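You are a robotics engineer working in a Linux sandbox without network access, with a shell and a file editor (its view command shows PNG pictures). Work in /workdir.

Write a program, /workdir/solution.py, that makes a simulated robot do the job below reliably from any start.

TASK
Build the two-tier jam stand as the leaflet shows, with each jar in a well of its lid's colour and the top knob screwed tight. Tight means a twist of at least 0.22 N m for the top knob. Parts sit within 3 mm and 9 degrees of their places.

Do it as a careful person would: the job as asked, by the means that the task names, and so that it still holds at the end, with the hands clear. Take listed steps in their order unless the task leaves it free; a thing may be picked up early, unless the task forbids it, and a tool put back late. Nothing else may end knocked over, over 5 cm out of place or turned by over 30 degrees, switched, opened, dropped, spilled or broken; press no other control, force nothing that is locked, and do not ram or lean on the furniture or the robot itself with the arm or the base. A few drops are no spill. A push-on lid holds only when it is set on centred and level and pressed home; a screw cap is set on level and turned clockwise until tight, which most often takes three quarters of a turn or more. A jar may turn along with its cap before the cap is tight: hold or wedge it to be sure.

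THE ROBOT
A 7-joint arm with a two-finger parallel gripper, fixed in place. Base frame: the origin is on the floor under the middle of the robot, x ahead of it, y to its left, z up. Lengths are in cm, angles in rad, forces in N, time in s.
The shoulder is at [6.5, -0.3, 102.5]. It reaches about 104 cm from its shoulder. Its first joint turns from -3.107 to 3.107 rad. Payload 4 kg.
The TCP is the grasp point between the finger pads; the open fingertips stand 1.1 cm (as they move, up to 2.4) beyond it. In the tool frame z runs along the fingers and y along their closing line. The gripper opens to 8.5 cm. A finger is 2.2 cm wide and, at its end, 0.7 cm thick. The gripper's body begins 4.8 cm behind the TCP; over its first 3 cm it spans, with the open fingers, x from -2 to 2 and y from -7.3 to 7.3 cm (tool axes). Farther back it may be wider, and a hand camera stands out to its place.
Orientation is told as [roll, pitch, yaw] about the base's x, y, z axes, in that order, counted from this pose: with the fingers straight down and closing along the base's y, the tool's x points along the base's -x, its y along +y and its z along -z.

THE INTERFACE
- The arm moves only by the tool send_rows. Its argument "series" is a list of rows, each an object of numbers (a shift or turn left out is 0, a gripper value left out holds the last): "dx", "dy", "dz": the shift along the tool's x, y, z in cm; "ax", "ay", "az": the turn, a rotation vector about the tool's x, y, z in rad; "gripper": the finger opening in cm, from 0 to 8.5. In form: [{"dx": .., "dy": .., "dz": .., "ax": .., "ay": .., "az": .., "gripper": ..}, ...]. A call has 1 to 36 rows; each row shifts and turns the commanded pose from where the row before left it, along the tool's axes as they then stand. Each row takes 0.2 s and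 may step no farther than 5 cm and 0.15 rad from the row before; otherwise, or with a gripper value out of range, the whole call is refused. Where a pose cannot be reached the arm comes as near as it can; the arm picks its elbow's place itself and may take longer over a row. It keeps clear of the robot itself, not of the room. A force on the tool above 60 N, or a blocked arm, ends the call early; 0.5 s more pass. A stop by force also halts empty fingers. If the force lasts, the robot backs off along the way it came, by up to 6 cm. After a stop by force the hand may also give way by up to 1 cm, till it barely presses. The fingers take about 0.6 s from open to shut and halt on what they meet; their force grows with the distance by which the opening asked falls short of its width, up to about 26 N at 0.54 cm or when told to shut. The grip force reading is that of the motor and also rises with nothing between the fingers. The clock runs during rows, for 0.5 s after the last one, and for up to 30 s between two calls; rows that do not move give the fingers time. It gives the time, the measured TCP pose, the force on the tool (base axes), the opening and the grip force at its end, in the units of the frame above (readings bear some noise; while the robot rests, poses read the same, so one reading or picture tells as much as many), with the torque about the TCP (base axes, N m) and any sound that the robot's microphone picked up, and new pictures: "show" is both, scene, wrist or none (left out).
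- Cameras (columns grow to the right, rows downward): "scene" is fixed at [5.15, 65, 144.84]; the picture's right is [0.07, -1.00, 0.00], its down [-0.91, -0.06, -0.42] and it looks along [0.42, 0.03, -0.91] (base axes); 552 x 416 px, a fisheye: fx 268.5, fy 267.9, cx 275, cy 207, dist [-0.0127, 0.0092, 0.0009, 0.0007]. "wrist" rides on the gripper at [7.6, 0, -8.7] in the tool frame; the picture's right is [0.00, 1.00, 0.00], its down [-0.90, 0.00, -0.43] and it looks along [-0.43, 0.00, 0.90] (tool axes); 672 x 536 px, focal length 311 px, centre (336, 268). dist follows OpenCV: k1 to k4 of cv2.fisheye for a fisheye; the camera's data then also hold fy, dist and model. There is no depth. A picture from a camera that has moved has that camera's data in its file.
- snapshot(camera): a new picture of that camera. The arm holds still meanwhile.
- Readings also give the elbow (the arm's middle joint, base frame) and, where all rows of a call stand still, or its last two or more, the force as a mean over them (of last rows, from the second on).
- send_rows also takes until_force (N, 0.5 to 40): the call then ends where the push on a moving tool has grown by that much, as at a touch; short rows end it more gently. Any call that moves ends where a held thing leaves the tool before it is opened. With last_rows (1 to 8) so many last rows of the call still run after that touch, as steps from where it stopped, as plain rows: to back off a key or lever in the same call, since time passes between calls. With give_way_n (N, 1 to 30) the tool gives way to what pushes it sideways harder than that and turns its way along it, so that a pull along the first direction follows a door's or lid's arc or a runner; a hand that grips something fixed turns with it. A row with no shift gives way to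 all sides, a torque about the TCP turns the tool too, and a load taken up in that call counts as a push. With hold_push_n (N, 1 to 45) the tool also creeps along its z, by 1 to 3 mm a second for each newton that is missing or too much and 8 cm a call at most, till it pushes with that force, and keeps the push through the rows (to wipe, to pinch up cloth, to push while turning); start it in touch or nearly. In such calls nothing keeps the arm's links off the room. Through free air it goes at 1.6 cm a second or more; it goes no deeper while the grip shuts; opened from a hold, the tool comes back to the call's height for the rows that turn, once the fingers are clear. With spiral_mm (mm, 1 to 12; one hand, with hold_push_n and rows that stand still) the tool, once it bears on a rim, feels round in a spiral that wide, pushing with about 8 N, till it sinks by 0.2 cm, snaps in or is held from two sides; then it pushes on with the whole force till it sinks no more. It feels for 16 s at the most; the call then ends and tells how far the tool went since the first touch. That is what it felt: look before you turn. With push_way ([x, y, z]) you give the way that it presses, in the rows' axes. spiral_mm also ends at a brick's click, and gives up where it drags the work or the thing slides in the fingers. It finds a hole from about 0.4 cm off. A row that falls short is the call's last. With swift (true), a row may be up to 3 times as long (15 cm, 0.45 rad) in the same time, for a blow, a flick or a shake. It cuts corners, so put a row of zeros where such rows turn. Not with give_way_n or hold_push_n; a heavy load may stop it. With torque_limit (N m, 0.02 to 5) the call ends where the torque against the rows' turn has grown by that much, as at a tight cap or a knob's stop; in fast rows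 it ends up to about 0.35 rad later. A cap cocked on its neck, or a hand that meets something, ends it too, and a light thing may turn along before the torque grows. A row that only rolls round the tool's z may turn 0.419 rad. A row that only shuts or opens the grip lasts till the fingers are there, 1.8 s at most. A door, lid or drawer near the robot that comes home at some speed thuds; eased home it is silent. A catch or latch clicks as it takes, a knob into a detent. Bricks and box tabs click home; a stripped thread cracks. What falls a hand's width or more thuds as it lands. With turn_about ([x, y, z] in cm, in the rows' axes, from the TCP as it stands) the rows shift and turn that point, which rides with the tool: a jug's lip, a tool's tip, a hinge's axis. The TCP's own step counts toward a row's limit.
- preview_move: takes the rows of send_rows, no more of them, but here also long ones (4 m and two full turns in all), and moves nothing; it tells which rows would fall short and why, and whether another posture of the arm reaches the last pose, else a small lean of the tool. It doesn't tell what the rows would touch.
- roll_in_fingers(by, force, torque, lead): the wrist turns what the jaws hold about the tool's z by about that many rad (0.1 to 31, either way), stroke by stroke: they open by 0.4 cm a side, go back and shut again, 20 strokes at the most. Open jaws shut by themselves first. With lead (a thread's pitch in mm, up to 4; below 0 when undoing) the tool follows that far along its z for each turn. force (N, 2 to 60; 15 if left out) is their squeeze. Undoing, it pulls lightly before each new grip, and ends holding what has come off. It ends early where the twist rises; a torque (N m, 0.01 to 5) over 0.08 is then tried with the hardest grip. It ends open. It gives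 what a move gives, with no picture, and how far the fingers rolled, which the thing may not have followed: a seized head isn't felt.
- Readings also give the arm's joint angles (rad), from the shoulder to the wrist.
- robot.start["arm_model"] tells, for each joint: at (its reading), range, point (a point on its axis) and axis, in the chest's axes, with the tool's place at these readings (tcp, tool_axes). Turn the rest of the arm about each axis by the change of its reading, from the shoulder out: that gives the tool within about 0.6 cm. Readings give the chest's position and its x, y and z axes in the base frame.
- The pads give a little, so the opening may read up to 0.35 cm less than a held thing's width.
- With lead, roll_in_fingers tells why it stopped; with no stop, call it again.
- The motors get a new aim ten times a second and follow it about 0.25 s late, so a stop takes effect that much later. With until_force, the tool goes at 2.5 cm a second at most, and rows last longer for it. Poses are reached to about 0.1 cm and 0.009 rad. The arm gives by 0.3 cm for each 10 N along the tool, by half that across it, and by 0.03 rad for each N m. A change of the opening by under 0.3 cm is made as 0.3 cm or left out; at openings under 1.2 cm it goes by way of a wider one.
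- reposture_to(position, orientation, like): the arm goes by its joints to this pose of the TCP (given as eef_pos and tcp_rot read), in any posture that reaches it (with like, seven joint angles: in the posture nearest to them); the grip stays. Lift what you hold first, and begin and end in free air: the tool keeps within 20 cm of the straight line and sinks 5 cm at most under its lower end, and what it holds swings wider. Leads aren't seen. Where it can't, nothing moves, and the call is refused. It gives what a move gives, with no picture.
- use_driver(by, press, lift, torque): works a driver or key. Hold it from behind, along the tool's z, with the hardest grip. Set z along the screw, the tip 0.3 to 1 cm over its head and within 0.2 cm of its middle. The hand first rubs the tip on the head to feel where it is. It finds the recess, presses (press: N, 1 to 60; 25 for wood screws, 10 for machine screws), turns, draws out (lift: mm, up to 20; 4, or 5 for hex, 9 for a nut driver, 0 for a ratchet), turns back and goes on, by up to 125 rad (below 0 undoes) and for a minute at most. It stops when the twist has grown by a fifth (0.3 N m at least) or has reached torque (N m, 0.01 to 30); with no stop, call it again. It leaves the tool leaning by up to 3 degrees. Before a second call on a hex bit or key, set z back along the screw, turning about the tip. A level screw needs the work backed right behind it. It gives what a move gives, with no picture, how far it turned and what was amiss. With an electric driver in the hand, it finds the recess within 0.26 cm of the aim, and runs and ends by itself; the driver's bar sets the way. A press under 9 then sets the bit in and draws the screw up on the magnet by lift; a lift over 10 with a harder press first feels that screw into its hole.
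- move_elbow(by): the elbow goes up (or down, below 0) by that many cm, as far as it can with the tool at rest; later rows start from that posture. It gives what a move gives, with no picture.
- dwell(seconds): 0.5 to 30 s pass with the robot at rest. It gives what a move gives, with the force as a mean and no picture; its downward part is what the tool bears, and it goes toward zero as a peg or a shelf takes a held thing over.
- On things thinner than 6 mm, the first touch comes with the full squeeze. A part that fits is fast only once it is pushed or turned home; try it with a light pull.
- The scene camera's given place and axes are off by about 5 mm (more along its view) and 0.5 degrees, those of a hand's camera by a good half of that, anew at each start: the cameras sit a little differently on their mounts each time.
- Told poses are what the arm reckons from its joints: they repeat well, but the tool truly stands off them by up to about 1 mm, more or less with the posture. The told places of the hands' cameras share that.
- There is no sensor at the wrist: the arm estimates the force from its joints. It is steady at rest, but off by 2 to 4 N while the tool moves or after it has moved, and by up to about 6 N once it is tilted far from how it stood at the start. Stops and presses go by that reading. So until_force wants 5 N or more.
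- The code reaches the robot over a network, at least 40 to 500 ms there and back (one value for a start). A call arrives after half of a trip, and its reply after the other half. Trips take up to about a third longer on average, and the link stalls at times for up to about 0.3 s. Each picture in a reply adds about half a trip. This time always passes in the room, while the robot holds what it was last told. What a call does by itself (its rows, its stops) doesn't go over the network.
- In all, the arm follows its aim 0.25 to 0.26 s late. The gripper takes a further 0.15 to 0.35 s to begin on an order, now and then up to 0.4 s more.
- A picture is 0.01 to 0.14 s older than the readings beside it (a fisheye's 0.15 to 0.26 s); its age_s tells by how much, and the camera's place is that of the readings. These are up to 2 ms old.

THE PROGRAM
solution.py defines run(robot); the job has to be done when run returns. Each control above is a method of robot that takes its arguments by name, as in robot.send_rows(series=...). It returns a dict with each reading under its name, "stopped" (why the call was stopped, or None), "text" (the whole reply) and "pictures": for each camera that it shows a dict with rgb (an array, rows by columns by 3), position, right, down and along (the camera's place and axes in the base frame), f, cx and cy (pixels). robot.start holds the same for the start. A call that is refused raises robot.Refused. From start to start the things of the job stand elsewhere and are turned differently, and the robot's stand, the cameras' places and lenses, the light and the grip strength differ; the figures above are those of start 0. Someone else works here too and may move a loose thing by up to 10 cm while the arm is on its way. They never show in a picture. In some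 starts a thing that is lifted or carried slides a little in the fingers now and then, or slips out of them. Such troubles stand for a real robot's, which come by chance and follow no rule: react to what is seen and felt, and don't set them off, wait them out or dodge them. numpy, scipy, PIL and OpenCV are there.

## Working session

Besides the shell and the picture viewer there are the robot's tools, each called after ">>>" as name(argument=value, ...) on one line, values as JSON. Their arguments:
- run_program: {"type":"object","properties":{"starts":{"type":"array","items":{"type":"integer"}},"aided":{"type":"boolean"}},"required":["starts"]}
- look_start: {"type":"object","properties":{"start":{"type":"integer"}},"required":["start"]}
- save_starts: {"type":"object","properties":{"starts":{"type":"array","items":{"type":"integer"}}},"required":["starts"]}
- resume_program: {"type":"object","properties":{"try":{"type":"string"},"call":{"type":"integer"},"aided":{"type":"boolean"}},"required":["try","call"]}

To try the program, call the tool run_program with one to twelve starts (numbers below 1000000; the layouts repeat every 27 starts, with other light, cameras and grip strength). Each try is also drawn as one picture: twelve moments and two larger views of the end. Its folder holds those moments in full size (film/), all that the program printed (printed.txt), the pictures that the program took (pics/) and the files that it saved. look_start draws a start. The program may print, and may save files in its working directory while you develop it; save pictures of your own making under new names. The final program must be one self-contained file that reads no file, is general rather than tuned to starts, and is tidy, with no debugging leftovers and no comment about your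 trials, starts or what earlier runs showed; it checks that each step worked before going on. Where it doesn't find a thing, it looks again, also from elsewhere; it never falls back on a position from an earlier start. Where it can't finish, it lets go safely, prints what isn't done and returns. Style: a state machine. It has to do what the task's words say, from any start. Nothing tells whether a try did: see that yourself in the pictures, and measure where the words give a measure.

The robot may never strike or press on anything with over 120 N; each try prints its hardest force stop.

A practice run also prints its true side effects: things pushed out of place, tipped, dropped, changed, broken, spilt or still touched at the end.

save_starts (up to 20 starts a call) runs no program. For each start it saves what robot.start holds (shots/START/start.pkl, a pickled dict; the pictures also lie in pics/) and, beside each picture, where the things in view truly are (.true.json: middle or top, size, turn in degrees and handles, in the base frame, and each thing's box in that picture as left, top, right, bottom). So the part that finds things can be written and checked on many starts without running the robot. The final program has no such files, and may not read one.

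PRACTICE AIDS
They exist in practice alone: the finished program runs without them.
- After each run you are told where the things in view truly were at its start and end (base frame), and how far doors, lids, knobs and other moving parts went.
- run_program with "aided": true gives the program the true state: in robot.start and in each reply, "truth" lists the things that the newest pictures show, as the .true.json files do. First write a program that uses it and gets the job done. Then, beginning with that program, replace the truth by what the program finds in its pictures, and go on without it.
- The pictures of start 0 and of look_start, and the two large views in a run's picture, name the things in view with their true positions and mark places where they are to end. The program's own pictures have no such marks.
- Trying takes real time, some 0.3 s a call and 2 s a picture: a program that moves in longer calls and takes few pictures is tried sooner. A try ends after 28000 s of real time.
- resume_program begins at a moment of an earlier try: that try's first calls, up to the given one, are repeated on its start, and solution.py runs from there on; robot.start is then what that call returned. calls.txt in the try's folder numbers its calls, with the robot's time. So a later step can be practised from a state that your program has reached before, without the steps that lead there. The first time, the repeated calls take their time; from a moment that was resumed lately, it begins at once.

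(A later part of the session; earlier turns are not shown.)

```bash
cd /workdir && cat src/g_task.py
```

```text
# ---------------------------------------------------------------- the state machine

State = Enum("State", "SURVEY SEARCH STUDY FIND_STAND CHOOSE APPROACH GRASP CARRY ALIGN LOWER "
                      "RELEASE CHECK THREAD TIGHTEN INSPECT RECOVER GIVE_UP DONE")

# How often a state may come up while the stand does not grow; the others may 40 times.
PATIENCE = {State.SURVEY: 3, State.SEARCH: 6, State.STUDY: 8, State.FIND_STAND: 6,
            State.INSPECT: 5, State.RECOVER: 10}

WIDEST_AZIMUTH = 1.75
SURVEY_RINGS = ((50.0, 108.0, 0.6), (31.0, 108.0, 0.3))  # distance, height, tilt
NUDGES = ((0, 0, 0), (0, 0, 0.08), (0, 0, -0.08), (0.17, 0, 0), (-0.17, 0, 0), (0, 0.17, 0), (0, -0.17, 0),
          (0, 0, 0.16), (0, 0, -0.16))  # shifts and turns to try when a part does not go in
TIGHT, PITCH = 0.4, 1.25  # the knob's twist in N m, and its thread's pitch in mm
SWEEP = 4.0  # the angle by which the wrist turns the knob at a time


class Builder:
    """Each state is a method that does one step, checks it and names the state that follows."""

    def __init__(self, robot):
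        self.robot, self.arm, self.world = robot, Arm(robot), World()
        self.visits = Counter()
        self.views = []  # the pictures on which the camera is calibrated
        self.job = self.plan = None
        self.load = None  # the held part, in the tool frame
        self.source = None  # how it stood when it was taken
        self.heading = 0.0  # the hand's heading for setting it down
        self.misses = 0  # failed attempts to set it down
        self.alarms = 0  # how often the stand seemed to be gone during this step
        self.twists = 0  # how often the seated knob has stood the full twist
        self.sought = Counter()  # what the last search did not find
        self.studied, self.inspected = False, True

    def work(self):
        state, built = State.SURVEY, 0
        while state is not State.DONE:
            if len(self.world.stand) > built and state is State.CHOOSE:
                self.visits, built = Counter(), len(self.world.stand)
            self.visits[state] += 1
            if self.visits[state] > PATIENCE.get(state, 40):
                state = State.GIVE_UP
            try:
                state = getattr(self, state.name.lower())()
            except (Halted, self.robot.Refused) as trouble:
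                print(f"{state.name}: {trouble}")
                state = State.DONE if state is State.GIVE_UP else State.RECOVER

    # ------------------------------------------------------------ moves and looks

    def route_to(self, pose):
        return Planner(self.world).route(self.arm.pose, pose, self.arm.width, self.load)

    def go(self, pose):
        """Goes to a pose by a free route."""
        route = self.route_to(pose)
        if route is None:
            raise Halted("there is no free route")
        self.arm.follow(route, 2.5 if self.load else 3.3)

    def rise(self):
        """Goes up until the hand is above everything."""
        start, end = self.arm.pose, perch(self.arm.pose)
        if start[2] < HIGH - 0.5 or slack(start) < 0:
            route = self.route_to(end)
            self.arm.follow([at_pose(start, end[2]), end] if route is None else route)

    def swing(self, pose, joints=None):
        """Goes to a pose above everything, in this posture or the best one."""
        self.rise()
        self.arm.reposture(pose, Planner(self.world).best_posture(pose[None])[0] if joints is None else joints)

    def picture(self):
        view = View(self.arm.picture(), self.world.mount)
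        if self.load:
            self.world.held.take_pose(self.load.out_of(view.tcp, view.tool))
        view.blockers = self.world.blockers()
        return view

    def look(self):
        view = self.picture()
        self.world.see(view)
        return view

    def peer(self, point, turn, distance, height, tilt):
        """Looks at a point from some distance before it, heading off the outward direction by turn."""
        arm, planner = self.arm, Planner(self.world)
        pose = planner.vantage(point, turn, distance, height, tilt)
        if pose is not None:
            route = planner.easy_route(arm.pose, pose, arm.width, arm.joints)
            if route is None:
                self.swing(perch(pose))
                self.go(pose)
            else:
                arm.follow(route)
        return self.look()

    def holding(self):
        return abs(self.arm.width - self.job.width) < 0.45

    def stand_is_gone(self, view):
        """Whether a picture lacks the stand; a doubt that keeps coming to nothing is set aside."""
        if self.world.stand_is_there(view) is not False or self.alarms > 2:
            return False
        self.world.find_stand(view)
        self.alarms, self.studied = self.alarms + 1, False
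        return True

    # ------------------------------------------------------------ finding things

    def survey(self):
        """Sweeps the table both ways from where the hand is, until no parts lie ahead."""
        world, arm = self.world, self.arm
        begin = float(np.clip(azimuth(arm.point), -1.3, 1.3))
        arm.follow([at_pose(arm.pose, 111.0)])
        for direction in (1, -1):
            for step, angle in enumerate(direction * np.arange(direction * begin, WIDEST_AZIMUTH, 0.27)):
                self.swing(ring_pose(angle, *SURVEY_RINGS[(step + (direction < 0)) % 2]))
                self.views.append(self.picture())
                world.mount.learn_cast(self.views)
                world.add(detect(self.views[-1], SIZE))
                ahead = [t for t in world.loose() if t.score > 0.5 and direction * (azimuth(t.origin) - angle) > -0.1]
                if step and not ahead and self.visits[State.SURVEY] == 1:
                    break
        if len(world.loose()) < 8:
            return State.SURVEY
        world.calibrate(self.views)
        world.map_table(self.views)
        return State.CHOOSE

    def search(self):
        """Looks for missing parts, first below the hand and then all over the table, each time from new sides."""
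        world, count = self.world, self.visits[State.SEARCH]
        spot, spots = at_height(self.arm.point, TABLE), world.lookouts(count)
        height = 88.0 if count > 1 and world.stand else 100.0
        while True:
            known = world.loose()
            view = self.peer(spot, 0.5 * (-1) ** (count + len(spots)), 6, height, 0.6)
            if world.stand and self.stand_is_gone(view):
                return State.FIND_STAND
            if world.stand:
                world.see_on_parts(view)
            for thing in [thing for thing in world.loose() if thing not in known]:
                views = [self.peer(thing.middle, turn, 14, thing.level + 13, 0.75) for turn in (-0.9, 0.9)]
                world.examine(thing.middle, views)
            if not spots or not world.missing():
                break
            spot = spots.pop(int(np.argmin(apart(spots, spot))))
        self.sought = world.missing()
        return State.CHOOSE

    def study(self):
        """Looks at the post from three sides, to learn its place and turn and to calibrate the camera."""
        world = self.world
        foot, views = world.stand[0], []
        for turn, height, tilt in ((-0.7, 97.0, 0.93), (0.0, 102.0, 0.6), (0.7, 97.0, 0.93)):
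            views.append(self.peer(foot.origin, turn, 8, height, tilt))
            if self.stand_is_gone(views[-1]):
                return State.FIND_STAND
        before = foot.copy()
        if self.views:
            world.calibrate(self.views + views, [(foot, views)])
        adjust([(foot, views)], reaches=(5, 3, 2, 1.5))
        if not world.on_stand(LARGE):
            turn_to_post(views, foot)
        shift_along(world.stand[1:], before, foot)
        self.views, self.studied = [], True
        return State.CHOOSE

    def find_stand(self):
        """Looks for the stand from high up, after someone has moved it."""
        world, count = self.world, self.visits[State.FIND_STAND]
        self.rise()
        view = self.peer(world.stand[0].origin, 0.25 * (count // 2) * (-1) ** count, 14, 108.0, 0.6)
        return State.CHOOSE if world.stand_is_there(view) or world.find_stand(view) else State.FIND_STAND

    # ------------------------------------------------------------ one transfer

    def choose(self):
        """Decides what is to be done next."""
        world = self.world
        world.stand = world.stand or world.loose(FOOT)
        if not world.stand or world.missing() - self.sought:
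            return State.SEARCH
        if not self.studied:
            return State.STUDY
        places, _ = open_places(world)
        if not places and self.twists < 2:
            return State.TIGHTEN
        if not self.inspected and (not places or places[0].kind not in JARS):
            return State.INSPECT
        if not places:
            self.rise()
            print("The stand is built, with each jar in its well and the knob tight.")
            return State.DONE
        self.job, self.plan = next_job(world)
        return State.APPROACH if self.job else State.SEARCH

    def approach(self):
        """Goes to above the part, looking again on the way, since it may have been moved."""
        world, job, grip = self.world, self.job, self.plan.grip
        thing, planned = job.thing, job.thing.copy()
        self.swing(perch(grip), self.plan.joints)
        self.arm.grip(OPEN)
        for stage in range(4):
            view = self.look()
            if self.stand_is_gone(view):
                return State.FIND_STAND
            before = thing.copy()
            if thing.kind != FOOT and view.coverage(thing) > 0.4 and rate(view, thing, 0.9) < 0.3:
                thing.take_pose(before)
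                thing.score = 0.0 if stage else thing.score
            turns = job.headings(thing) - grip[3]
            moved = apart(thing.middle, planned.middle) > 1.5 or thing.axes[:, 2] @ planned.axes[:, 2] < 0.9
            if moved or min(abs(turns)) > 0.3 or thing not in world.loose() + world.stand:
                return State.CHOOSE
            target = job.grips([grip[3] + min(turns, key=abs)], grip[4:])[0]
            if stage and apart(target, self.arm.pose) < 0.6:
                self.plan = Plan(target, self.plan.joints)
                return State.GRASP
            self.go(raised(target, job.hover))
        return State.RECOVER

    def grasp(self):
        """Takes the part and raises it a little, if the fingers shut at its width."""
        world, arm, job, grip = self.world, self.arm, self.job, self.plan.grip
        thing, hover = job.thing, raised(grip, job.hover)
        arm.grip(job.width + TAKING_PLAY)
        arm.follow([hover])
        if not arm.feel_down(grip, force=9):
            arm.grip(0)
        if not self.holding():
            world.failed.append(grip)
            arm.grip(job.width + TAKING_PLAY)
            arm.follow([hover])
            return State.CHOOSE
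        self.source, self.misses = thing.copy(), 0
        self.load = thing.into(*tool_pose(arm.reply))
        self.load.origin[1] -= self.load.middle[1]
        world.take(thing)
        arm.follow([raised(grip, job.lift)], 1.0)
        return State.CARRY

    def carry(self):
        """Takes the load to its goal, or back to where it was if the goal has proved too hard."""
        arm = self.arm
        if self.misses > 3:
            self.turn_back()
        route = Planner(self.world).delivery(self.job, self.load, arm.pose, arm.joints)
        if route is None:
            raise Halted("there is no way to the place")
        self.heading = route[-1, 3]
        arm.follow(route, 2.5)
        return State.LOWER if self.job.kind == FOOT else State.ALIGN

    def turn_back(self):
        self.world.failed.append(self.plan.grip)
        self.job = Job(self.job.thing, self.source, endwise=self.job.endwise)
        self.misses, self.studied = 0, False

    def placing(self, nudge=(0, 0, 0)):
        """The hand's pose that brings the load to its goal, shifted and turned by a nudge."""
        job, heading = self.job, self.heading
        goal = job.goal()
        if job.on_post and job.kind in TIERS:
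            held = self.load.out_of(np.zeros(3), attitude(heading, self.arm.pose[4]))
            heading += wrap(goal.yaw - held.yaw, np.pi / 2)
        elif job.base and not job.on_post:  # a tier tips under the jar that is set on it
            goal.origin[2] = job.base.origin[2] + PLATE - TIER_PLAY * apart(goal.origin, job.base.origin)
        goal.origin[:2] += nudge[:2]
        return placings(self.load, goal, np.array([heading + nudge[2]]))[0]

    def align(self):
        """Looks at the load and its goal in one picture, and brings the one above the other."""
        world, arm, job = self.world, self.arm, self.job
        for _ in range(3):
            view = self.picture()
            if not self.holding():
                return State.RECOVER
            world.refit_load(view)
            self.load = world.held.into(view.tcp, view.tool)
            if job.base and self.stand_is_gone(view):
                self.turn_back()
                return State.CARRY
            if job.on_post:
                world.refit_post(view)
            elif job.base:
                world.refit_tier(view, job.base)
            above = raised(self.placing(), job.rise())
            far = span(arm.pose, above) > 0.6
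            level = max(above[2], arm.pose[2])
            arm.follow([at_pose(arm.pose, level), at_pose(above, level), above], 1.5)
            if not far or job.on_post or not job.base:
                break
        return State.LOWER

    def lower(self):
        """Feels the load down to its goal; with a tier or after a miss, it also tries small shifts and turns."""
        job, arm = self.job, self.arm
        for nudge in NUDGES[:None if self.misses or job.kind in TIERS else 1]:
            place = self.placing(nudge)
            marks = [place[2] + TABLE + z - seat(job.kind) for z in (SIZE[FOOT][1], POST_TOP)] if job.on_post else []
            arm.follow([at_pose(place, arm.pose[2])], 1.0)
            arm.feel_down(raised(place, 0.03), marks)
            if not self.holding():
                return State.RECOVER
            if arm.pose[2] - place[2] < job.leeway():
                return State.THREAD if job.kind == KNOB and job.on_post else State.RELEASE
            arm.follow([raised(arm.pose, 0.6)], 1.0)
        return self.missed()

    def missed(self):
        """Takes the load back up for another attempt."""
        arm = self.arm
        self.misses += 1
        arm.follow([at_pose(arm.pose, max(arm.pose[2], self.placing()[2] + self.job.rise()))], 1.5)
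        return State.CARRY

    def settle(self):
        """Counts the load as standing at its goal."""
        world, job = self.world, self.job
        thing, goal = job.thing, job.goal()
        if thing.radius > 5:
            goal.axes = spin(2, self.load.out_of(*tool_pose(self.arm.reply)).yaw)
        thing.take_pose(goal)
        self.load, self.alarms = None, 0
        if thing.kind == FOOT:
            world.held, world.stand, self.studied = None, [thing] + world.stand, False
            shift_along(world.stand[1:], self.source, thing)
        else:
            world.put(thing, job.base is not None)
        self.inspected &= not (job.base and thing.kind in JARS + (KNOB,))

    def release(self):
        arm, job = self.arm, self.job
        self.settle()
        arm.grip(job.width + LEAVING_PLAY)
        arm.follow([raised(arm.pose, job.retreat())], 2.0)
        return State.CHECK

    def check(self):
        """Makes sure that the part is on the stand, if need be by looking from other sides."""
        world, thing = self.world, self.job.thing
        view = self.look()
        if not self.job.base or world.confirms(view, thing):
            return State.CHOOSE
        for turn in (-1.2, 1.2):
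            if world.confirms(self.peer(thing.origin, turn, 12, thing.origin[2] + 12, 0.93), thing):
                return State.CHOOSE
        world.forget(thing)
        return State.CHOOSE

    # ------------------------------------------------------------ finishing and mishaps

    def thread(self):
        """Turns the knob onto its thread, and lets go only if it then stands a light pull."""
        arm = self.arm
        knob = self.load.out_of(arm.point, arm.axes)
        arm.send(raised(placings(self.load, knob, arm.pose[3] - np.linspace(0, 0.9, 9)), -0.1), torque_limit=TIGHT)
        down = arm.pose
        arm.send(raised(down, np.linspace(0.1, 0.8, 8)), until_force=7)
        if self.holding() and arm.pose[2] > down[2] + 0.45:
            return self.missed()
        self.settle()
        return State.TIGHTEN

    def twist(self, angle):
        """Turns the knob, and tells whether it stopped at the full twist."""
        reply = self.robot.roll_in_fingers(by=angle, lead=PITCH * np.sign(angle), torque=TIGHT, force=25)
        self.arm.read(reply, True)
        return "twist" in (reply["stopped"] or "")

    def tighten(self):
        """Screws the knob down by one sweep; it is tight once it sits on the washer and stands the twist."""
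        world, arm = self.world, self.arm
        knob = world.on_stand(KNOB)
        self.job = Job(knob, knob, world.stand[0])
        pose = self.job.grips([azimuth(knob.origin) + SWEEP / 2], [0.0])[0]
        arm.grip(self.job.width + TAKING_PLAY + 0.2)
        if np.linalg.norm(arm.point - pose[:3]) > 1.0:
            self.swing(perch(pose))
            if self.stand_is_gone(self.picture()):
                return State.FIND_STAND
            self.go(raised(pose, 2.5))
            if world.refit_knob(self.picture(), knob) < 0.25:
                return State.CHECK
        arm.follow([pose])
        resists = self.twist(SWEEP)
        seen = world.refit_knob(self.picture(), knob) > 0.25
        seated = seen and knob.origin[2] < seat(KNOB) + 0.35
        self.twists = self.twists + 1 if resists and seated else 0
        if not seen:
            arm.follow([raised(arm.pose, 3.5)], 2.0)
        elif resists and not seated:
            self.twist(-1.0)
        return State.CHOOSE

    def inspect(self):
        """Looks at the stand from three sides, to see that every jar is down in its well."""
        world = self.world
        foot, views = world.stand[0], []
        top = max(thing.origin[2] + thing.height for thing in world.stand[1:])
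        for turn, distance, height, tilt in ((-1.3, 15, 5, 0.93), (0.0, 9, 12, 0.6), (1.3, 15, 5, 0.93)):
            views.append(self.peer(foot.origin, turn, distance, top + height, tilt))
            if self.stand_is_gone(views[-1]):
                return State.FIND_STAND
        world.check_jars(views)
        self.inspected = True
        return State.CHOOSE

    def recover(self):
        """Goes on after a move that went wrong, with the load or without it."""
        world, arm, job = self.world, self.arm, self.job
        if world.area is None:
            return State.SURVEY
        if not self.load:
            world.failed += [self.plan.grip] if self.plan else []
            self.rise()
            return State.CHOOSE
        arm.grip(0)
        if self.holding():
            self.misses += 2
            world.failed.append(self.placing())
            arm.follow([raised(arm.pose, 0.0 if job.kind == FOOT else 1.5)], 1.0)
            return State.CARRY
        where = self.load.out_of(arm.point, arm.axes).origin
        print(f"The {job.kind} has slipped out of the fingers.")
        if job.kind == FOOT:
            self.job = Job(job.thing, Thing(FOOT, at_height(where, TABLE)))
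        if apart(where, self.job.goal().origin) < 0.6:
            return State.RELEASE
        self.load = world.held = None
        self.sought = Counter()
        self.rise()
        arm.grip(OPEN)
        return State.SEARCH

    def give_up(self):
        """Tells what is not done, sets a load down and takes the hand clear."""
        world, arm = self.world, self.arm
        left = [f"{count} x {kind}" for kind, count in (Counter(COUNT) - Counter(t.kind for t in world.stand)).items()]
        print("Not done:", "; ".join(["not on the stand: " + ", ".join(left)] * bool(left)
                                     + ["the knob is not tight"] * (self.twists < 2)
                                     + ["not all jars were seen in their wells"] * (not self.inspected)))
        if self.load:
            self.turn_back()
            route = Planner(world).delivery(self.job, self.load, arm.pose, arm.joints)
            if route is not None:
                arm.follow(route, 2.5)
            arm.feel_down(at_pose(arm.pose, TABLE + 2))
            arm.grip(self.job.width + LEAVING_PLAY)
            self.load = world.held = None
        self.rise()
        return State.DONE


def run(robot):
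    Builder(robot).work()
```

```bash
cd /workdir && cat src/e_planner.py
```

```text
# ---------------------------------------------------------------- the arm's kinematics

def chain(q):
    """For rows of joint angles: the joints' axes and points, the TCP and the tool's axes."""
    frame, point = np.tile(np.eye(3), (len(q), 1, 1)), np.tile(SHOULDER, (len(q), 1))
    axes, points = [], []
    for angle, axis, sign, length in zip(q.T, (2, 1, 2, 1, 2, 1, 2), (1, 1, -1, 1, -1, 1, -1),
                                         (0, 0, UPPER_ARM, 0, FOREARM, 0, WRIST_TO_TCP)):
        axes.append(sign * frame[..., axis])
        points.append(point)
        frame = frame @ spin(axis, sign * angle)
        point = point + length * frame[..., 2]
    return np.stack(axes, 1), np.stack(points, 1), point, frame * [-1, -1, 1]


def wrist_of(poses):
    """Where the wrist is, counted from the shoulder."""
    return poses[..., :3] - WRIST_TO_TCP * axes_at(poses)[..., 2] - SHOULDER


def corner_angle(side, other, opposite):
    """The angle between two sides of a triangle."""
    return np.arccos(np.clip((side ** 2 + other ** 2 - opposite ** 2) / (2 * side * other), -1, 1))


def slack(poses):
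    """How far the wrist is inside the range of reach and bend in which the arm works well."""
    wrist = wrist_of(poses)
    distance, outward = np.linalg.norm(wrist, axis=-1), apart(wrist, (0, 0))
    inner = np.minimum(distance - 27, np.minimum(outward, apart(wrist + SHOULDER, MAST)) - 14)
    droop = corner_angle(FOREARM, distance, UPPER_ARM) - np.arctan2(wrist[..., 2], outward)
    forearm = (spin(2, bearing((0, 0), wrist)) @ spin(1, droop))[..., 0]
    bend = np.arccos(np.clip((forearm * axes_at(poses)[..., 2]).sum(-1), -1, 1))
    return np.minimum(np.minimum(72.4 - distance, inner / 2), 20 * (1.98 - bend))


def posture(pose, swivel, flip):
    """Joint angles for a pose, with the elbow swung sideways by swivel and the wrist flipped or not."""
    wrist = wrist_of(pose)
    distance, toward = np.linalg.norm(wrist), unit(wrist)
    above = unit(UP - toward * toward[2])
    bend = corner_angle(UPPER_ARM, distance, FOREARM)
    upper = np.cos(bend) * toward + np.sin(bend) * rot(swivel * toward) @ above
    facing = bearing((0, 0), wrist)
    q1 = facing + wrap(bearing((0, 0), upper) - facing, np.pi)
    q2 = np.arctan2(upper @ way(q1), upper[2])
    frame = spin(2, q1) @ spin(1, q2)
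    fore = unit((wrist - UPPER_ARM * upper) @ frame)
    q3, q4 = -bearing((0, 0), fore), np.arccos(fore[2])
    rest = (frame @ spin(2, -q3) @ spin(1, q4)).T @ axes_at(pose)
    q5 = wrap(np.pi * flip - bearing((0, 0), rest[:, 2]))
    q6 = np.arccos(np.clip(rest[2, 2], -1, 1)) * (-1 if flip else 1)
    rest = (spin(2, -q5) @ spin(1, q6)).T @ rest
    return np.array([q1, q2, q3, q4, q5, q6, wrap(np.pi - bearing((0, 0), rest[:, 0]))])


def postures(pose):
    return np.array([posture(pose, swivel, flip) for swivel in (0, -0.35, 0.35, -0.7, 0.7) for flip in (0, 1)])


def span(a, b):
    """The length of a move, with turns counted at the hand's size."""
    change = np.asarray(b) - a
    return np.maximum(np.linalg.norm(change[..., :3], axis=-1), 25 * abs(change[..., 3:]).sum(-1))


def spaced(route, step):
    """Poses along a route, at most a step apart."""
    legs = [np.linspace(a, b, int(span(a, b) / step) + 2)[1:] for a, b in zip(route, route[1:]) if span(a, b) > 1e-6]
    return np.vstack([route[:1]] + legs)


def in_reach(pose):
    """This pose, drawn in or pushed out as far as the reach demands."""
    inward = np.append(-way(azimuth(pose)), [0, 0])
    options = pose + np.outer([0, *np.arange(1, 35), *-np.arange(1, 15)], inward)
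    return options[np.argmax(slack(options) > 1.5)]


def perch(pose):
    """A pose in reach that is above this one and above everything on the table."""
    return in_reach(np.maximum(pose, [-np.inf, -np.inf, HIGH, -np.inf, 0]))


# ---------------------------------------------------------------- room to move

SLIDE = 1.8  # room that is left under a load, in case it slides down in the fingers


def cylinder_gaps(points, solids):
    """The distance from each point to the nearest of these upright cylinders."""
    points = points[..., None, :]
    z = points[..., 2]
    return separation(apart(points, solids) - solids[:, 2], np.maximum(solids[:, 3] - z, z - solids[:, 4])).min(-1)


def route_options(start, end, low, area):
    """Routes that rise, go to a point on the way, change their height, go on and sink; the best first."""
    vias = np.vstack([np.linspace(start[:3], end[:3], 5)] + [end[:3] + r * circle(10) for r in (7, 14, 22)])
    rises = np.array([0, 1.5, 3, 4.5, 6, 8, 10, 13, 17, 22, 26])
    heights = [np.append(own + rises, other) for own, other in ((start[2], end[2]), (end[2], start[2]))]
    heights = [np.unique(z[(z >= z[0]) & (z <= max(HIGH, start[2], end[2]))]) for z in heights]
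    which, before, after = combinations(range(len(vias)), *heights).T
    which = which.astype(int)
    share = (apart(start, vias) + 0.01) / (apart(start, vias) + apart(vias, end) + 0.02)
    via = np.hstack([vias, start[3:] + np.outer(share, end[3:] - start[3:])])[which]
    routes = np.stack(np.broadcast_arrays(start, start, via, via, end, end), 1)
    routes[:, 1:3, 2], routes[:, 3:5, 2] = before[:, None], after[:, None]
    lengths, levels = span(routes[:, :-1], routes[:, 1:]), (routes[:, :-1, 2] + routes[:, 1:, 2]) / 2
    cost = (lengths * (1 + (0.25 * (levels - TABLE) if low else 0.05 * abs(HIGH - levels)))).sum(1)
    if low:
        cost += 25 * np.maximum(4 - area(vias), 0)[which] * (which >= 5)
    routes = routes[np.argsort(cost)]
    return routes[slack(routes).min(1) > min(0, slack(start), slack(end)) - 0.3]


class Space:
    """Obstacles, and the room that they leave to the hand, its load and the arm."""

    def __init__(self, things, leaflet):
        self.leaflet = leaflet
        self.solids = np.vstack([[*SHOULDER[:2], 6.0, TABLE, 108.0], [*MAST, 4.5, TABLE, 170.0], solids_of(things)])
        beads = []
        for x, y, r, bottom, top in self.solids:
            if top - bottom > 5 * r:
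                beads += [(x, y, z, r) for z in np.arange(top - 0.5 * r, bottom, -r)]
            else:
                rim = np.vstack([r * circle(int(7 * r) + 4), 0 * UP]) + (x, y, 0)
                beads += [(px, py, z, 0) for z in np.arange(top, bottom, -2.0) for px, py, _ in rim]
        self.beads = np.array(beads)

    def point_room(self, points, solids):
        room = cylinder_gaps(points, solids)
        return np.minimum(room, self.leaflet.distance(points)) if self.leaflet else room

    def hand_room(self, poses, opening):
        """The hand's distance from the obstacles at each pose, up to 3 cm."""
        shape, poses = poses.shape[:-1], poses.reshape(-1, 5)
        axes, boxes = axes_at(poses), hand_boxes(opening)
        corners = np.vstack([combinations(*ranges) for ranges in boxes])
        corners = poses[:, None, :3] + np.vstack([corners, corners * [1, -1, 1]]) @ axes.transpose(0, 2, 1)
        near = (apart(poses[:, None], self.solids) - self.solids[:, 2]).min(0) < 18
        near[0] = True
        room = np.minimum(self.point_room(corners, self.solids[near]).min(1), 3.0)
        local = (self.beads[:, :3] - poses[:, None, :3]) @ axes
        local[..., 1] = abs(local[..., 1])
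        reach = 3 + self.beads[:, 3:]
        inside = (local > boxes[..., 0].min(0) - reach) & (local < boxes[..., 1].max(0) + reach)
        pose, bead = np.nonzero(inside.all(-1))
        gaps = abs(local[pose, bead][:, None] - boxes.mean(2)) - np.diff(boxes)[..., 0] / 2
        np.minimum.at(room, pose, separation(*gaps.T).min(0) - self.beads[bead, 3])
        return room.reshape(shape)

    def load_room(self, poses, load, shape):
        """The distance from the obstacles of a load (in the tool frame) whose solids lie so about its middle."""
        middle = poses[..., :3] + axes_at(poses) @ load.middle
        room, z = np.full(middle.shape[:-1], 3.0), middle[..., 2:]
        sideways = apart(middle[..., None, :], self.solids) - self.solids[:, 2]
        for r, bottom, top in shape:
            upright = np.maximum(self.solids[:, 3] - z - top, z + bottom - self.solids[:, 4])
            room = np.minimum(room, separation(sideways - r, upright).min(-1))
            if self.leaflet:
                room = np.minimum(room, self.leaflet.distance(middle + bottom * UP - r * self.leaflet.front))
        return room

    def strain(self, q, path):
        """For each start posture, how hard the arm finds it to follow a path: 0 is easy, above 5 too hard."""
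        worst, links = np.zeros(len(q)), []
        for pose, turn in zip(path, axes_at(path)):
            axes, points, tcp, tool = chain(q)
            jacobian = np.concatenate([np.cross(axes, tcp[:, None] - points) / 100, axes], 2)
            error = np.hstack([(pose[:3] - tcp) / 100, np.cross(tool, turn, axisa=1, axisb=0).sum(1) / 2])
            normal = jacobian.transpose(0, 2, 1) @ jacobian + 1e-5 * np.eye(6)
            step = (jacobian @ np.linalg.solve(normal, error[..., None]))[..., 0]
            q = q + step
            worst = np.maximum(worst, 6 * ramp(abs(step).max(1), 0.07, 0.3) * bool(links))
            worst = np.maximum(worst, 6 * ramp((JOINT_LIMITS - abs(q)).min(1), 0.3, 0.02))
            links.append(np.linspace(points[:, 3], points[:, 5], 6, axis=1))
            links.append(np.linspace(points[:, 3], points[:, 1], 6, axis=1))
        links = np.concatenate(links, 1)
        room = self.point_room(links, self.solids[1:]).min(1) - 4.6
        return np.maximum(worst, 6 * np.maximum(ramp(room, 3.5, 1.0), ramp(links[..., 2].min(1), 88, 82)))

    def route(self, start, end, opening, load=None, area=None):
        """A free route from one pose to another, low with a load and else high, or None."""
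        ends = np.array([start, end])
        tests = [(lambda poses: self.hand_room(poses, opening))]
        if load:
            carried = load.out_of(start[:3], axes_at(start))
            shape = carried.solids()[:, 2:] - carried.middle[2] * np.array([0, 1, 1])
            if abs(end[4] - start[4]) > 0.3:
                shape = np.hypot(load.radius, load.height / 2) * np.array([[1, -1, 1]])
            shape[:, 1] -= SLIDE * (load.kind != FOOT)
            tests.insert(0, lambda poses: self.load_room(poses, load, shape))
        needs = [np.minimum(room(ends), 0) * [1, 0] + 0.8 * np.maximum(room(ends), 0) - 0.1 for room in tests]

        def is_free(leg):
            path = spaced(leg, 1.5)
            away = 0.2 * apart(path[:, None], ends)
            return slack(path).min() > min(0, *slack(ends)) - 0.3 and all(
                (room(path) >= np.minimum((need + away).min(1), 1.3)).all() for room, need in zip(tests, needs))

        routes = route_options(start, end, bool(load), area)
        legs = np.stack([routes[:, :-1], routes[:, 1:]], 2)
        _, first, names = np.unique(legs.reshape(-1, 10).round(3), axis=0, return_index=True, return_inverse=True)
        legs, names = legs.reshape(-1, 2, 5)[first], names.reshape(len(routes), -1)
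        free = np.full(len(legs), np.nan)
        for _ in range(400):
            left = np.flatnonzero((free[names] != 0).all(1))
            if not len(left):
                break
            untested = [name for name in names[left[0], [0, 4, 3, 1, 2]] if np.isnan(free[name])]
            if not untested:
                return routes[left[0]]
            free[untested[0]] = is_free(legs[untested[0]])
        return None

    def stance_cost(self, poses, opening, rise):
        """How awkward it is to come straight down on each of these poses; infinite where it cannot be done."""
        columns = raised(poses[:, None], np.linspace(0, rise, int(rise / 2.5) + 2))
        reach, cost = slack(columns).min(1), np.full(len(poses), np.inf)
        within = (reach > 0) & (abs(poses[:, 4] - np.mean(TURNING_TILTS)) < np.pi / 4 + 0.12)
        if within.any():
            room = self.hand_room(columns[within], opening).min(1)
            cost[within] = np.where(room > 0.2, 4 * ramp(room, 1.4, 0.2) ** 2, np.inf)
        return cost + 2 * ramp(reach, 4, 0) ** 2 + 0.4 * wrap(poses[:, 3] - azimuth(poses)) ** 2


# ---------------------------------------------------------------- planning a transfer

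# For each kind: its width between the pads, and the height on it of the fingers' lowest corner.
GRIP = {RED: (4.15, 1.4), ORANGE: (4.15, 1.4), PURPLE: (4.15, 1.4), FOOT: (1.0, 6.5),
        LARGE: (2.5, 1.1), SMALL: (2.5, 1.5), BLACK: (2.45, 0.35), BRASS: (2.45, 2.6), GREEN: (2.45, 1.5),
        WASHER: (3.2, 0.15), KNOB: (3.2, 1.3)}
TILTS = (-0.15, 0.0, 0.15, 0.3, 0.45, 0.6, 0.75, 0.93, 1.05)
TURNING_TILTS = (TILTS[-1] - np.pi / 2, TILTS[-1])  # between these, a fallen part gets a quarter turn
TAKING_PLAY, LEAVING_PLAY = 1.6, 0.9  # by how much the fingers are wider than the part

Plan = namedtuple("Plan", "grip joints")


class Job:
    """Bringing a part to a place, which is given on a part of the stand or, with no base, on the table.

    A part is held across its axis, unless it lies and is to be taken endwise.
    """

    def __init__(self, thing, place, base=None, endwise=False):
        self.thing, self.place, self.base, self.endwise = thing, place, base, endwise
        self.kind = thing.kind
        self.width = thing.height if endwise else GRIP[self.kind][0]
        self.on_post = base is not None and base.kind == FOOT
        self.lift = 3.5 if abs(thing.lean - place.lean) > 0.7 else 1.0
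        self.hover = max(7.0, thing.height + 2.0) - GRIP[self.kind][1]  # from here above, the grip is approached

    def goal(self):
        return self.place.out_of(self.base.origin, self.base.axes) if self.base else self.place.copy()

    def rise(self):
        """From how far above its goal the part is lowered."""
        if self.on_post:
            return TABLE + SIZE[FOOT][1] + 0.8 - seat(self.kind)
        return max(self.lift, 1.7 * (self.kind != FOOT))

    def stopover(self, place):
        """The pose near a place at which the carrying ends, and from which load and goal are looked at."""
        above = raised(place, self.rise())
        if not self.on_post:
            return raised(above, SLIDE if self.base else 0.0)
        turns = np.array([0, -0.5, 0.5, -1.0, 1.0])
        options = above - np.pad(way(place[3] + turns), ((0, 0), (0, 2))) * (1.45 * self.thing.radius + 2.4)
        return options[np.argmax(np.minimum(slack(options), 3) - abs(turns))]

    def leeway(self):
        """How far above its goal the part may come to a stop and still have arrived."""
        if not self.base or self.kind == KNOB:
            return 1.25
        return 0.6 if self.on_post else 0.25

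    def retreat(self):
        """How far the hand goes straight up after letting go."""
        return max(self.rise(), self.thing.height - GRIP[self.kind][1] + 1.5)

    def headings(self, thing):
        """Headings for the hand at the part in this pose; a square or lying one allows only a few."""
        if np.sin(thing.lean) > 0.2:
            headings = bearing((0, 0), thing.axes[:, 2]) + np.array([0, np.pi]) + self.endwise * np.pi / 2
        elif thing.radius > 5 and (thing is self.thing or self.on_post):
            headings = thing.yaw + np.arange(4) * np.pi / 2
        else:
            headings = azimuth(thing.origin) + np.linspace(-2.1, 2.1, 17)
        turns = wrap(headings - azimuth(thing.origin))
        return azimuth(thing.origin) + turns[abs(turns) < (2.6 if thing.lying else 2.2)]

    def tilts(self):
        """The hand's tilts that suit: the post has to pass the hand, and the knob is turned from above."""
        if self.kind == FOOT:
            return TILTS[-2:]
        if self.kind == KNOB and self.on_post:
            return (0.0,)
        return TURNING_TILTS if self.lift > 1 else TILTS

    def grips(self, headings, tilts):
        """The hand's poses for holding the part at each of these headings and tilts."""
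        thing, low = self.thing, GRIP[self.kind][1]
        anchor = thing.point(low * UP)
        if not thing.upright:
            waist = thing.middle if self.endwise else thing.point((low + 1.3) * UP)
            anchor = at_height(waist, max(waist[2] - 1.15, TABLE + 0.15))
        heading, tilt = combinations(headings, tilts).T
        side = np.where(tilt < 0, PAD, -PAD)[:, None]
        corner = anchor + way(heading) * side * (1 - abs(tilt[:, None]) / 0.8)
        axes = attitude(heading, tilt)
        return np.column_stack([corner - axes[..., 0] * side - axes[..., 2] * fingertip(self.width), heading, tilt])


def placings(load, goal, headings):
    """The hand's poses that bring a load (in the tool frame) to a goal, at these headings."""
    k = 2 if abs(load.axes[1, 2]) < 0.7 else 0  # an axis of the load that swings with the tilt
    held, wanted = load.axes[:, k], goal.axes[:, k] @ attitude(headings, 0.0)
    tilt = wrap(np.arctan2(held[0], -held[2]) - np.arctan2(wanted[:, 0], -wanted[:, 2]))
    return np.column_stack([goal.origin - attitude(headings, tilt) @ load.origin, headings, tilt])


class Planner:
    """Chooses grips, places and routes for the world as it is now known."""

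    def __init__(self, world, without=None, things=None):
        self.world = world
        self.space = Space([t for t in things or world.obstacles() if t is not without], world.leaflet)

    def route(self, start, end, opening, load=None):
        return self.space.route(start, end, opening, load, self.world.margin)

    def best_posture(self, path):
        """The posture in which to begin a path, and its cost."""
        joints = postures(path[0])
        strain = self.space.strain(joints, path)
        cost = np.where(strain < 5, strain, 50) + 0.15 * abs(joints[:, [2, 4]]).sum(1)
        return joints[np.argmin(cost)], cost.min()

    def easy_route(self, start, end, opening, joints):
        """A short route for the empty hand that the arm can follow from this posture, or None."""
        route = self.route(start, end, opening) if span(start, end) < 45 else None
        return route if route is not None and self.space.strain(joints[None], spaced(route, 1.5))[0] < 4 else None

    def vantage(self, point, turn, distance, height, tilt):
        """A pose for looking at a point, as asked or else one that is easier to reach; None if there is none."""
        for steep, share in combinations((1, 0.5), (1, 0.6, 0.3, 0)):
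            heading = azimuth(point) + share * turn
            pose = in_reach(np.array([*at_height(point - distance * way(heading), height), heading, steep * tilt]))
            if slack(pose) > 0 and self.space.hand_room(pose[None], OPEN)[0] > 1.5:
                route = self.route(perch(pose), pose, OPEN)
                if route is not None and self.best_posture(spaced(route, 1.5))[1] < 4:
                    return pose
        return self.vantage(point, turn, distance, height + 7, tilt) if height < HIGH else None

    def stances(self, poses, opening, rise):
        """The possible ones of these poses with their costs; one that has failed before costs more."""
        cost = self.space.stance_cost(poses, opening, rise)
        cost += sum(3 * ramp(span(failed, poses), 10, 0) for failed in self.world.failed)
        return poses[cost < np.inf], cost[cost < np.inf]

    def grip_options(self, job):
        """The possible grips for a job, with their costs."""
        poses = job.grips(job.headings(job.thing), job.tilts())
        poses, cost = self.stances(poses, job.width + TAKING_PLAY, job.hover)
        return poses, cost + (poses[:, 4] - 0.3) ** 2

    def reaches(self, thing):
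        """Whether the arm gets at a thing with ease."""
        job = Job(thing, thing)
        poses, costs = self.grip_options(job)
        for i in np.argsort(costs)[:4]:
            approach = self.route(perch(poses[i]), raised(poses[i], job.hover), OPEN)
            if approach is not None:
                path = spaced(np.vstack([approach, poses[i]]), 1.5)
                if costs[i] + self.best_posture(path)[1] < 4.2:
                    return True
        return False

    def place_options(self, job, load):
        """The possible poses for setting a load down, with their costs."""
        goal = job.goal()
        return self.stances(placings(load, goal, job.headings(goal)), job.width + LEAVING_PLAY, job.retreat())

    def carry_path(self, job, load, start, place):
        """The route from start to the stopover for a place and the path of the whole delivery, or None."""
        end = job.stopover(place)
        route = self.route(start, end, job.width, load) if slack(end) > 0 else None
        if route is None or (job.kind == FOOT and np.ptp(route[:, 2]) > 1):  # the foot is too heavy to lift high
            return None
        return route, spaced(np.vstack([route, raised(place, job.rise()), place]), 1.5)

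    def transfer(self, job):
        """The best grip for a job and the posture in which to begin it, or None."""
        options, places = [], {}
        for grip, cost in zip(*self.grip_options(job)):
            load = job.thing.into(grip[:3], axes_at(grip))
            hold = (grip[4], *load.axes[:, 2].round(1))
            if hold not in places:
                places[hold] = self.place_options(job, load)
            poses, costs = places[hold]
            costs = cost + costs + 0.3 * (grip[3] - azimuth(grip) - poses[:, 3] + azimuth(poses)) ** 2
            options += [(total, grip, place, load) for total, place in zip(costs, poses)]
        best, plan = np.inf, None
        for cost, grip, place, load in sorted(options, key=lambda option: option[0])[:30]:
            if cost + 0.7 > best:
                break
            approach = self.route(perch(grip), raised(grip, job.hover), OPEN)
            delivery = self.carry_path(job, load, raised(grip, job.lift), place)
            if approach is not None and delivery:
                joints, strain = self.best_posture(np.vstack([spaced(np.vstack([approach, grip]), 1.5), delivery[1]]))
                if strain < 50 and cost + strain < best:
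                    best, plan = cost + strain, Plan(grip, joints)
        return plan

    def delivery(self, job, load, start, joints):
        """The best route for a held load from where it is to the stopover at its goal, or None."""
        poses, costs = self.place_options(job, load)
        costs = costs + 0.3 * (poses[:, 3] - azimuth(poses) - start[3] + azimuth(start)) ** 2
        best, chosen = np.inf, None
        for i in np.argsort(costs)[:12]:
            if costs[i] + 0.5 > best:
                break
            found = self.carry_path(job, load, start, poses[i])
            total = costs[i] + 2 * self.space.strain(joints[None], found[1])[0] if found else np.inf
            if total < best:
                best, chosen = total, found[0]
        return chosen


# ---------------------------------------------------------------- choosing the next job

def all_goals(origin, axes):
    """Each part where it is to end, in the leaflet's order, for a foot with this pose."""
    goals = [Thing(FOOT, origin, axes)]
    for kind in STACK:
        part = Thing(kind, at_height(origin, seat(kind)), axes)
        goals += [part] + [Thing(jar, part.point(middle + PLATE * UP)) for middle, jar in wells(kind)]
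    return goals


def open_places(world):
    """The places of the leaflet's first step that is not done, and the part on which they are given."""
    for kind in STACK:
        part = world.on_stand(kind)
        if not part:
            return [Thing(kind, (seat(kind) - TABLE) * UP)], world.stand[0]
        empty = [Thing(jar, middle + PLATE * UP) for middle, jar in wells(kind)
                 if all(apart(t.origin, part.point(middle)) > 1 for t in world.riders(part))]
        if empty:
            return empty, part
    return [], None


def building_site(world):
    """Where to build: at the foot if the arm can work there, else at the handiest place near it."""
    foot, steps = world.stand[0], np.arange(-24, 24.1, 1.5)

    def suits(places, play):
        behind = world.leaflet.distance(places) if world.leaflet else np.inf
        return (abs(radius(places) - 54) < 8 + play) & (behind > 16.5 - play)

    places = foot.origin + combinations(steps, steps, [0])
    places = places[suits(places, 0) & (world.margin(places) > foot.radius)]
    if world.on_stand(LARGE) or suits(foot.origin, 3) or world.handled[foot] > 2 or not len(places):
        return foot.origin
    cost = apart(places, foot.origin)
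    for thing in world.loose():
        cost += (2 + 3 * thing.radius) * hinders(thing, thing.origin, foot, places)
    return places[np.argmin(cost)]


def hinders(thing, spot, foot, site):
    """Whether a part at a spot is in the way of the foot going to its site, or of the large tier there."""
    path = np.linspace(foot.origin, site, 8, axis=-2)
    passed = apart(np.asarray(spot)[..., None, :], path).min(-1) < foot.radius + thing.radius + 1.5
    covered = apart(spot, site) < SIZE[LARGE][0] + thing.radius + 1.3
    return (passed & (apart(site, foot.origin) > 0.5)) | (covered & (thing.kind not in (BLACK, LARGE)))


def later_planner(world, site, kind):
    """A planner that sees only the stand, as it will be when a part of this kind is needed."""
    goals = all_goals(site, world.stand[0].axes)
    last = max(i for i, goal in enumerate(goals) if goal.kind == kind)
    return Planner(world, things=goals[:last + (kind in JARS)])


def in_the_way(world, site):
    """The loose parts that the stand would cover or cut off, the nearest first."""
    near = sorted((t for t in world.loose() if apart(t.origin, site) < 40), key=lambda t: apart(t.origin, site))
    return (t for t in near if hinders(t, t.origin, world.stand[0], site)
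            or not later_planner(world, site, t.kind).reaches(t))


def free_spots(world, thing, site):
    """Free and handy spots of the table for a part, the best first."""
    steps = np.arange(-90, 90, 2.0)
    spots = combinations(SHOULDER[0] + steps, steps, [TABLE])
    beside = apart(spots, site) - SIZE[LARGE][0] - thing.radius
    fit = (abs(radius(spots) - 55) < 20) & (beside > 3.5) & ~hinders(thing, spots, world.stand[0], site)
    spots, beside = spots[fit], beside[fit]
    others = Space([t for t in world.obstacles() if t is not thing], world.leaflet)
    room = others.point_room(spots + 0.5 * UP, others.solids) - thing.radius
    cost = 0.04 * apart(spots, thing.origin) + 4 * ramp(room, 6, 1.5) ** 2 + ((radius(spots) - 55) / 9) ** 2
    inside = world.margin(spots) - thing.radius
    cost += 1.5 * ramp(beside, 9, 3) + 2 * ramp(inside, 8, 0)
    cost[(room < 1.5) | (inside < 0) | (apart(spots, thing.origin) < 4 * thing.upright)] = np.inf
    later = later_planner(world, site, thing.kind)
    for _ in range(12):
        spot = spots[np.argmin(cost)]
        if cost.min() < np.inf and later.reaches(resting(thing.kind, spot, 0.0, thing.yaw)):
            yield spot
        cost[apart(spots, spot) < 5] = np.inf


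def asides(world, thing, site):
    """Jobs that stand a part on a free spot or else lay a fallen one there so that it can be stood up."""
    if world.handled[thing] > 4:
        return
    spots, planner = [], Planner(world, thing)
    for spot in islice(free_spots(world, thing, site), 4):
        spots.append(spot)
        yield Job(thing, resting(thing.kind, spot))
    for spot in spots * (not thing.upright):
        for turn in (2.3, -2.3, 1.5, -1.5):
            laid = resting(thing.kind, spot, np.pi / 2, azimuth(spot) + turn)
            if planner.transfer(Job(laid, resting(thing.kind, spot))):
                yield from (Job(thing, laid, endwise=endwise) for endwise in sorted({False, thing.lying}))


def possible_jobs(world):
    """The jobs that would bring the work on, the most fitting first."""
    foot, site = world.stand[0], building_site(world)
    for thing in world.loose():
        if not thing.upright:
            yield from asides(world, thing, site)
    if not world.on_stand(LARGE):
        for thing in in_the_way(world, site):
            yield from asides(world, thing, site)
    if apart(site, foot.origin) > 0.5:
        yield Job(foot, Thing(FOOT, site))
    places, base = open_places(world)
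    jobs = [Job(thing, place, base) for place in places for thing in world.loose(place.kind)]
    jobs.sort(key=lambda job: 0.1 * apart(job.thing.origin, site) - radius(job.goal().origin))
    yield from [job for job in jobs if job.thing.upright][:8]
    for thing in dict.fromkeys(job.thing for job in jobs):
        for near in sorted(world.loose(), key=lambda t: apart(t.origin, thing.origin) - t.radius)[:3]:
            yield from asides(world, near, site)


def next_job(world):
    """The first possible job for which there is a plan, and that plan."""
    for job in possible_jobs(world):
        plan = Planner(world, job.thing).transfer(job)
        if plan:
            return job, plan
    return None, None
```

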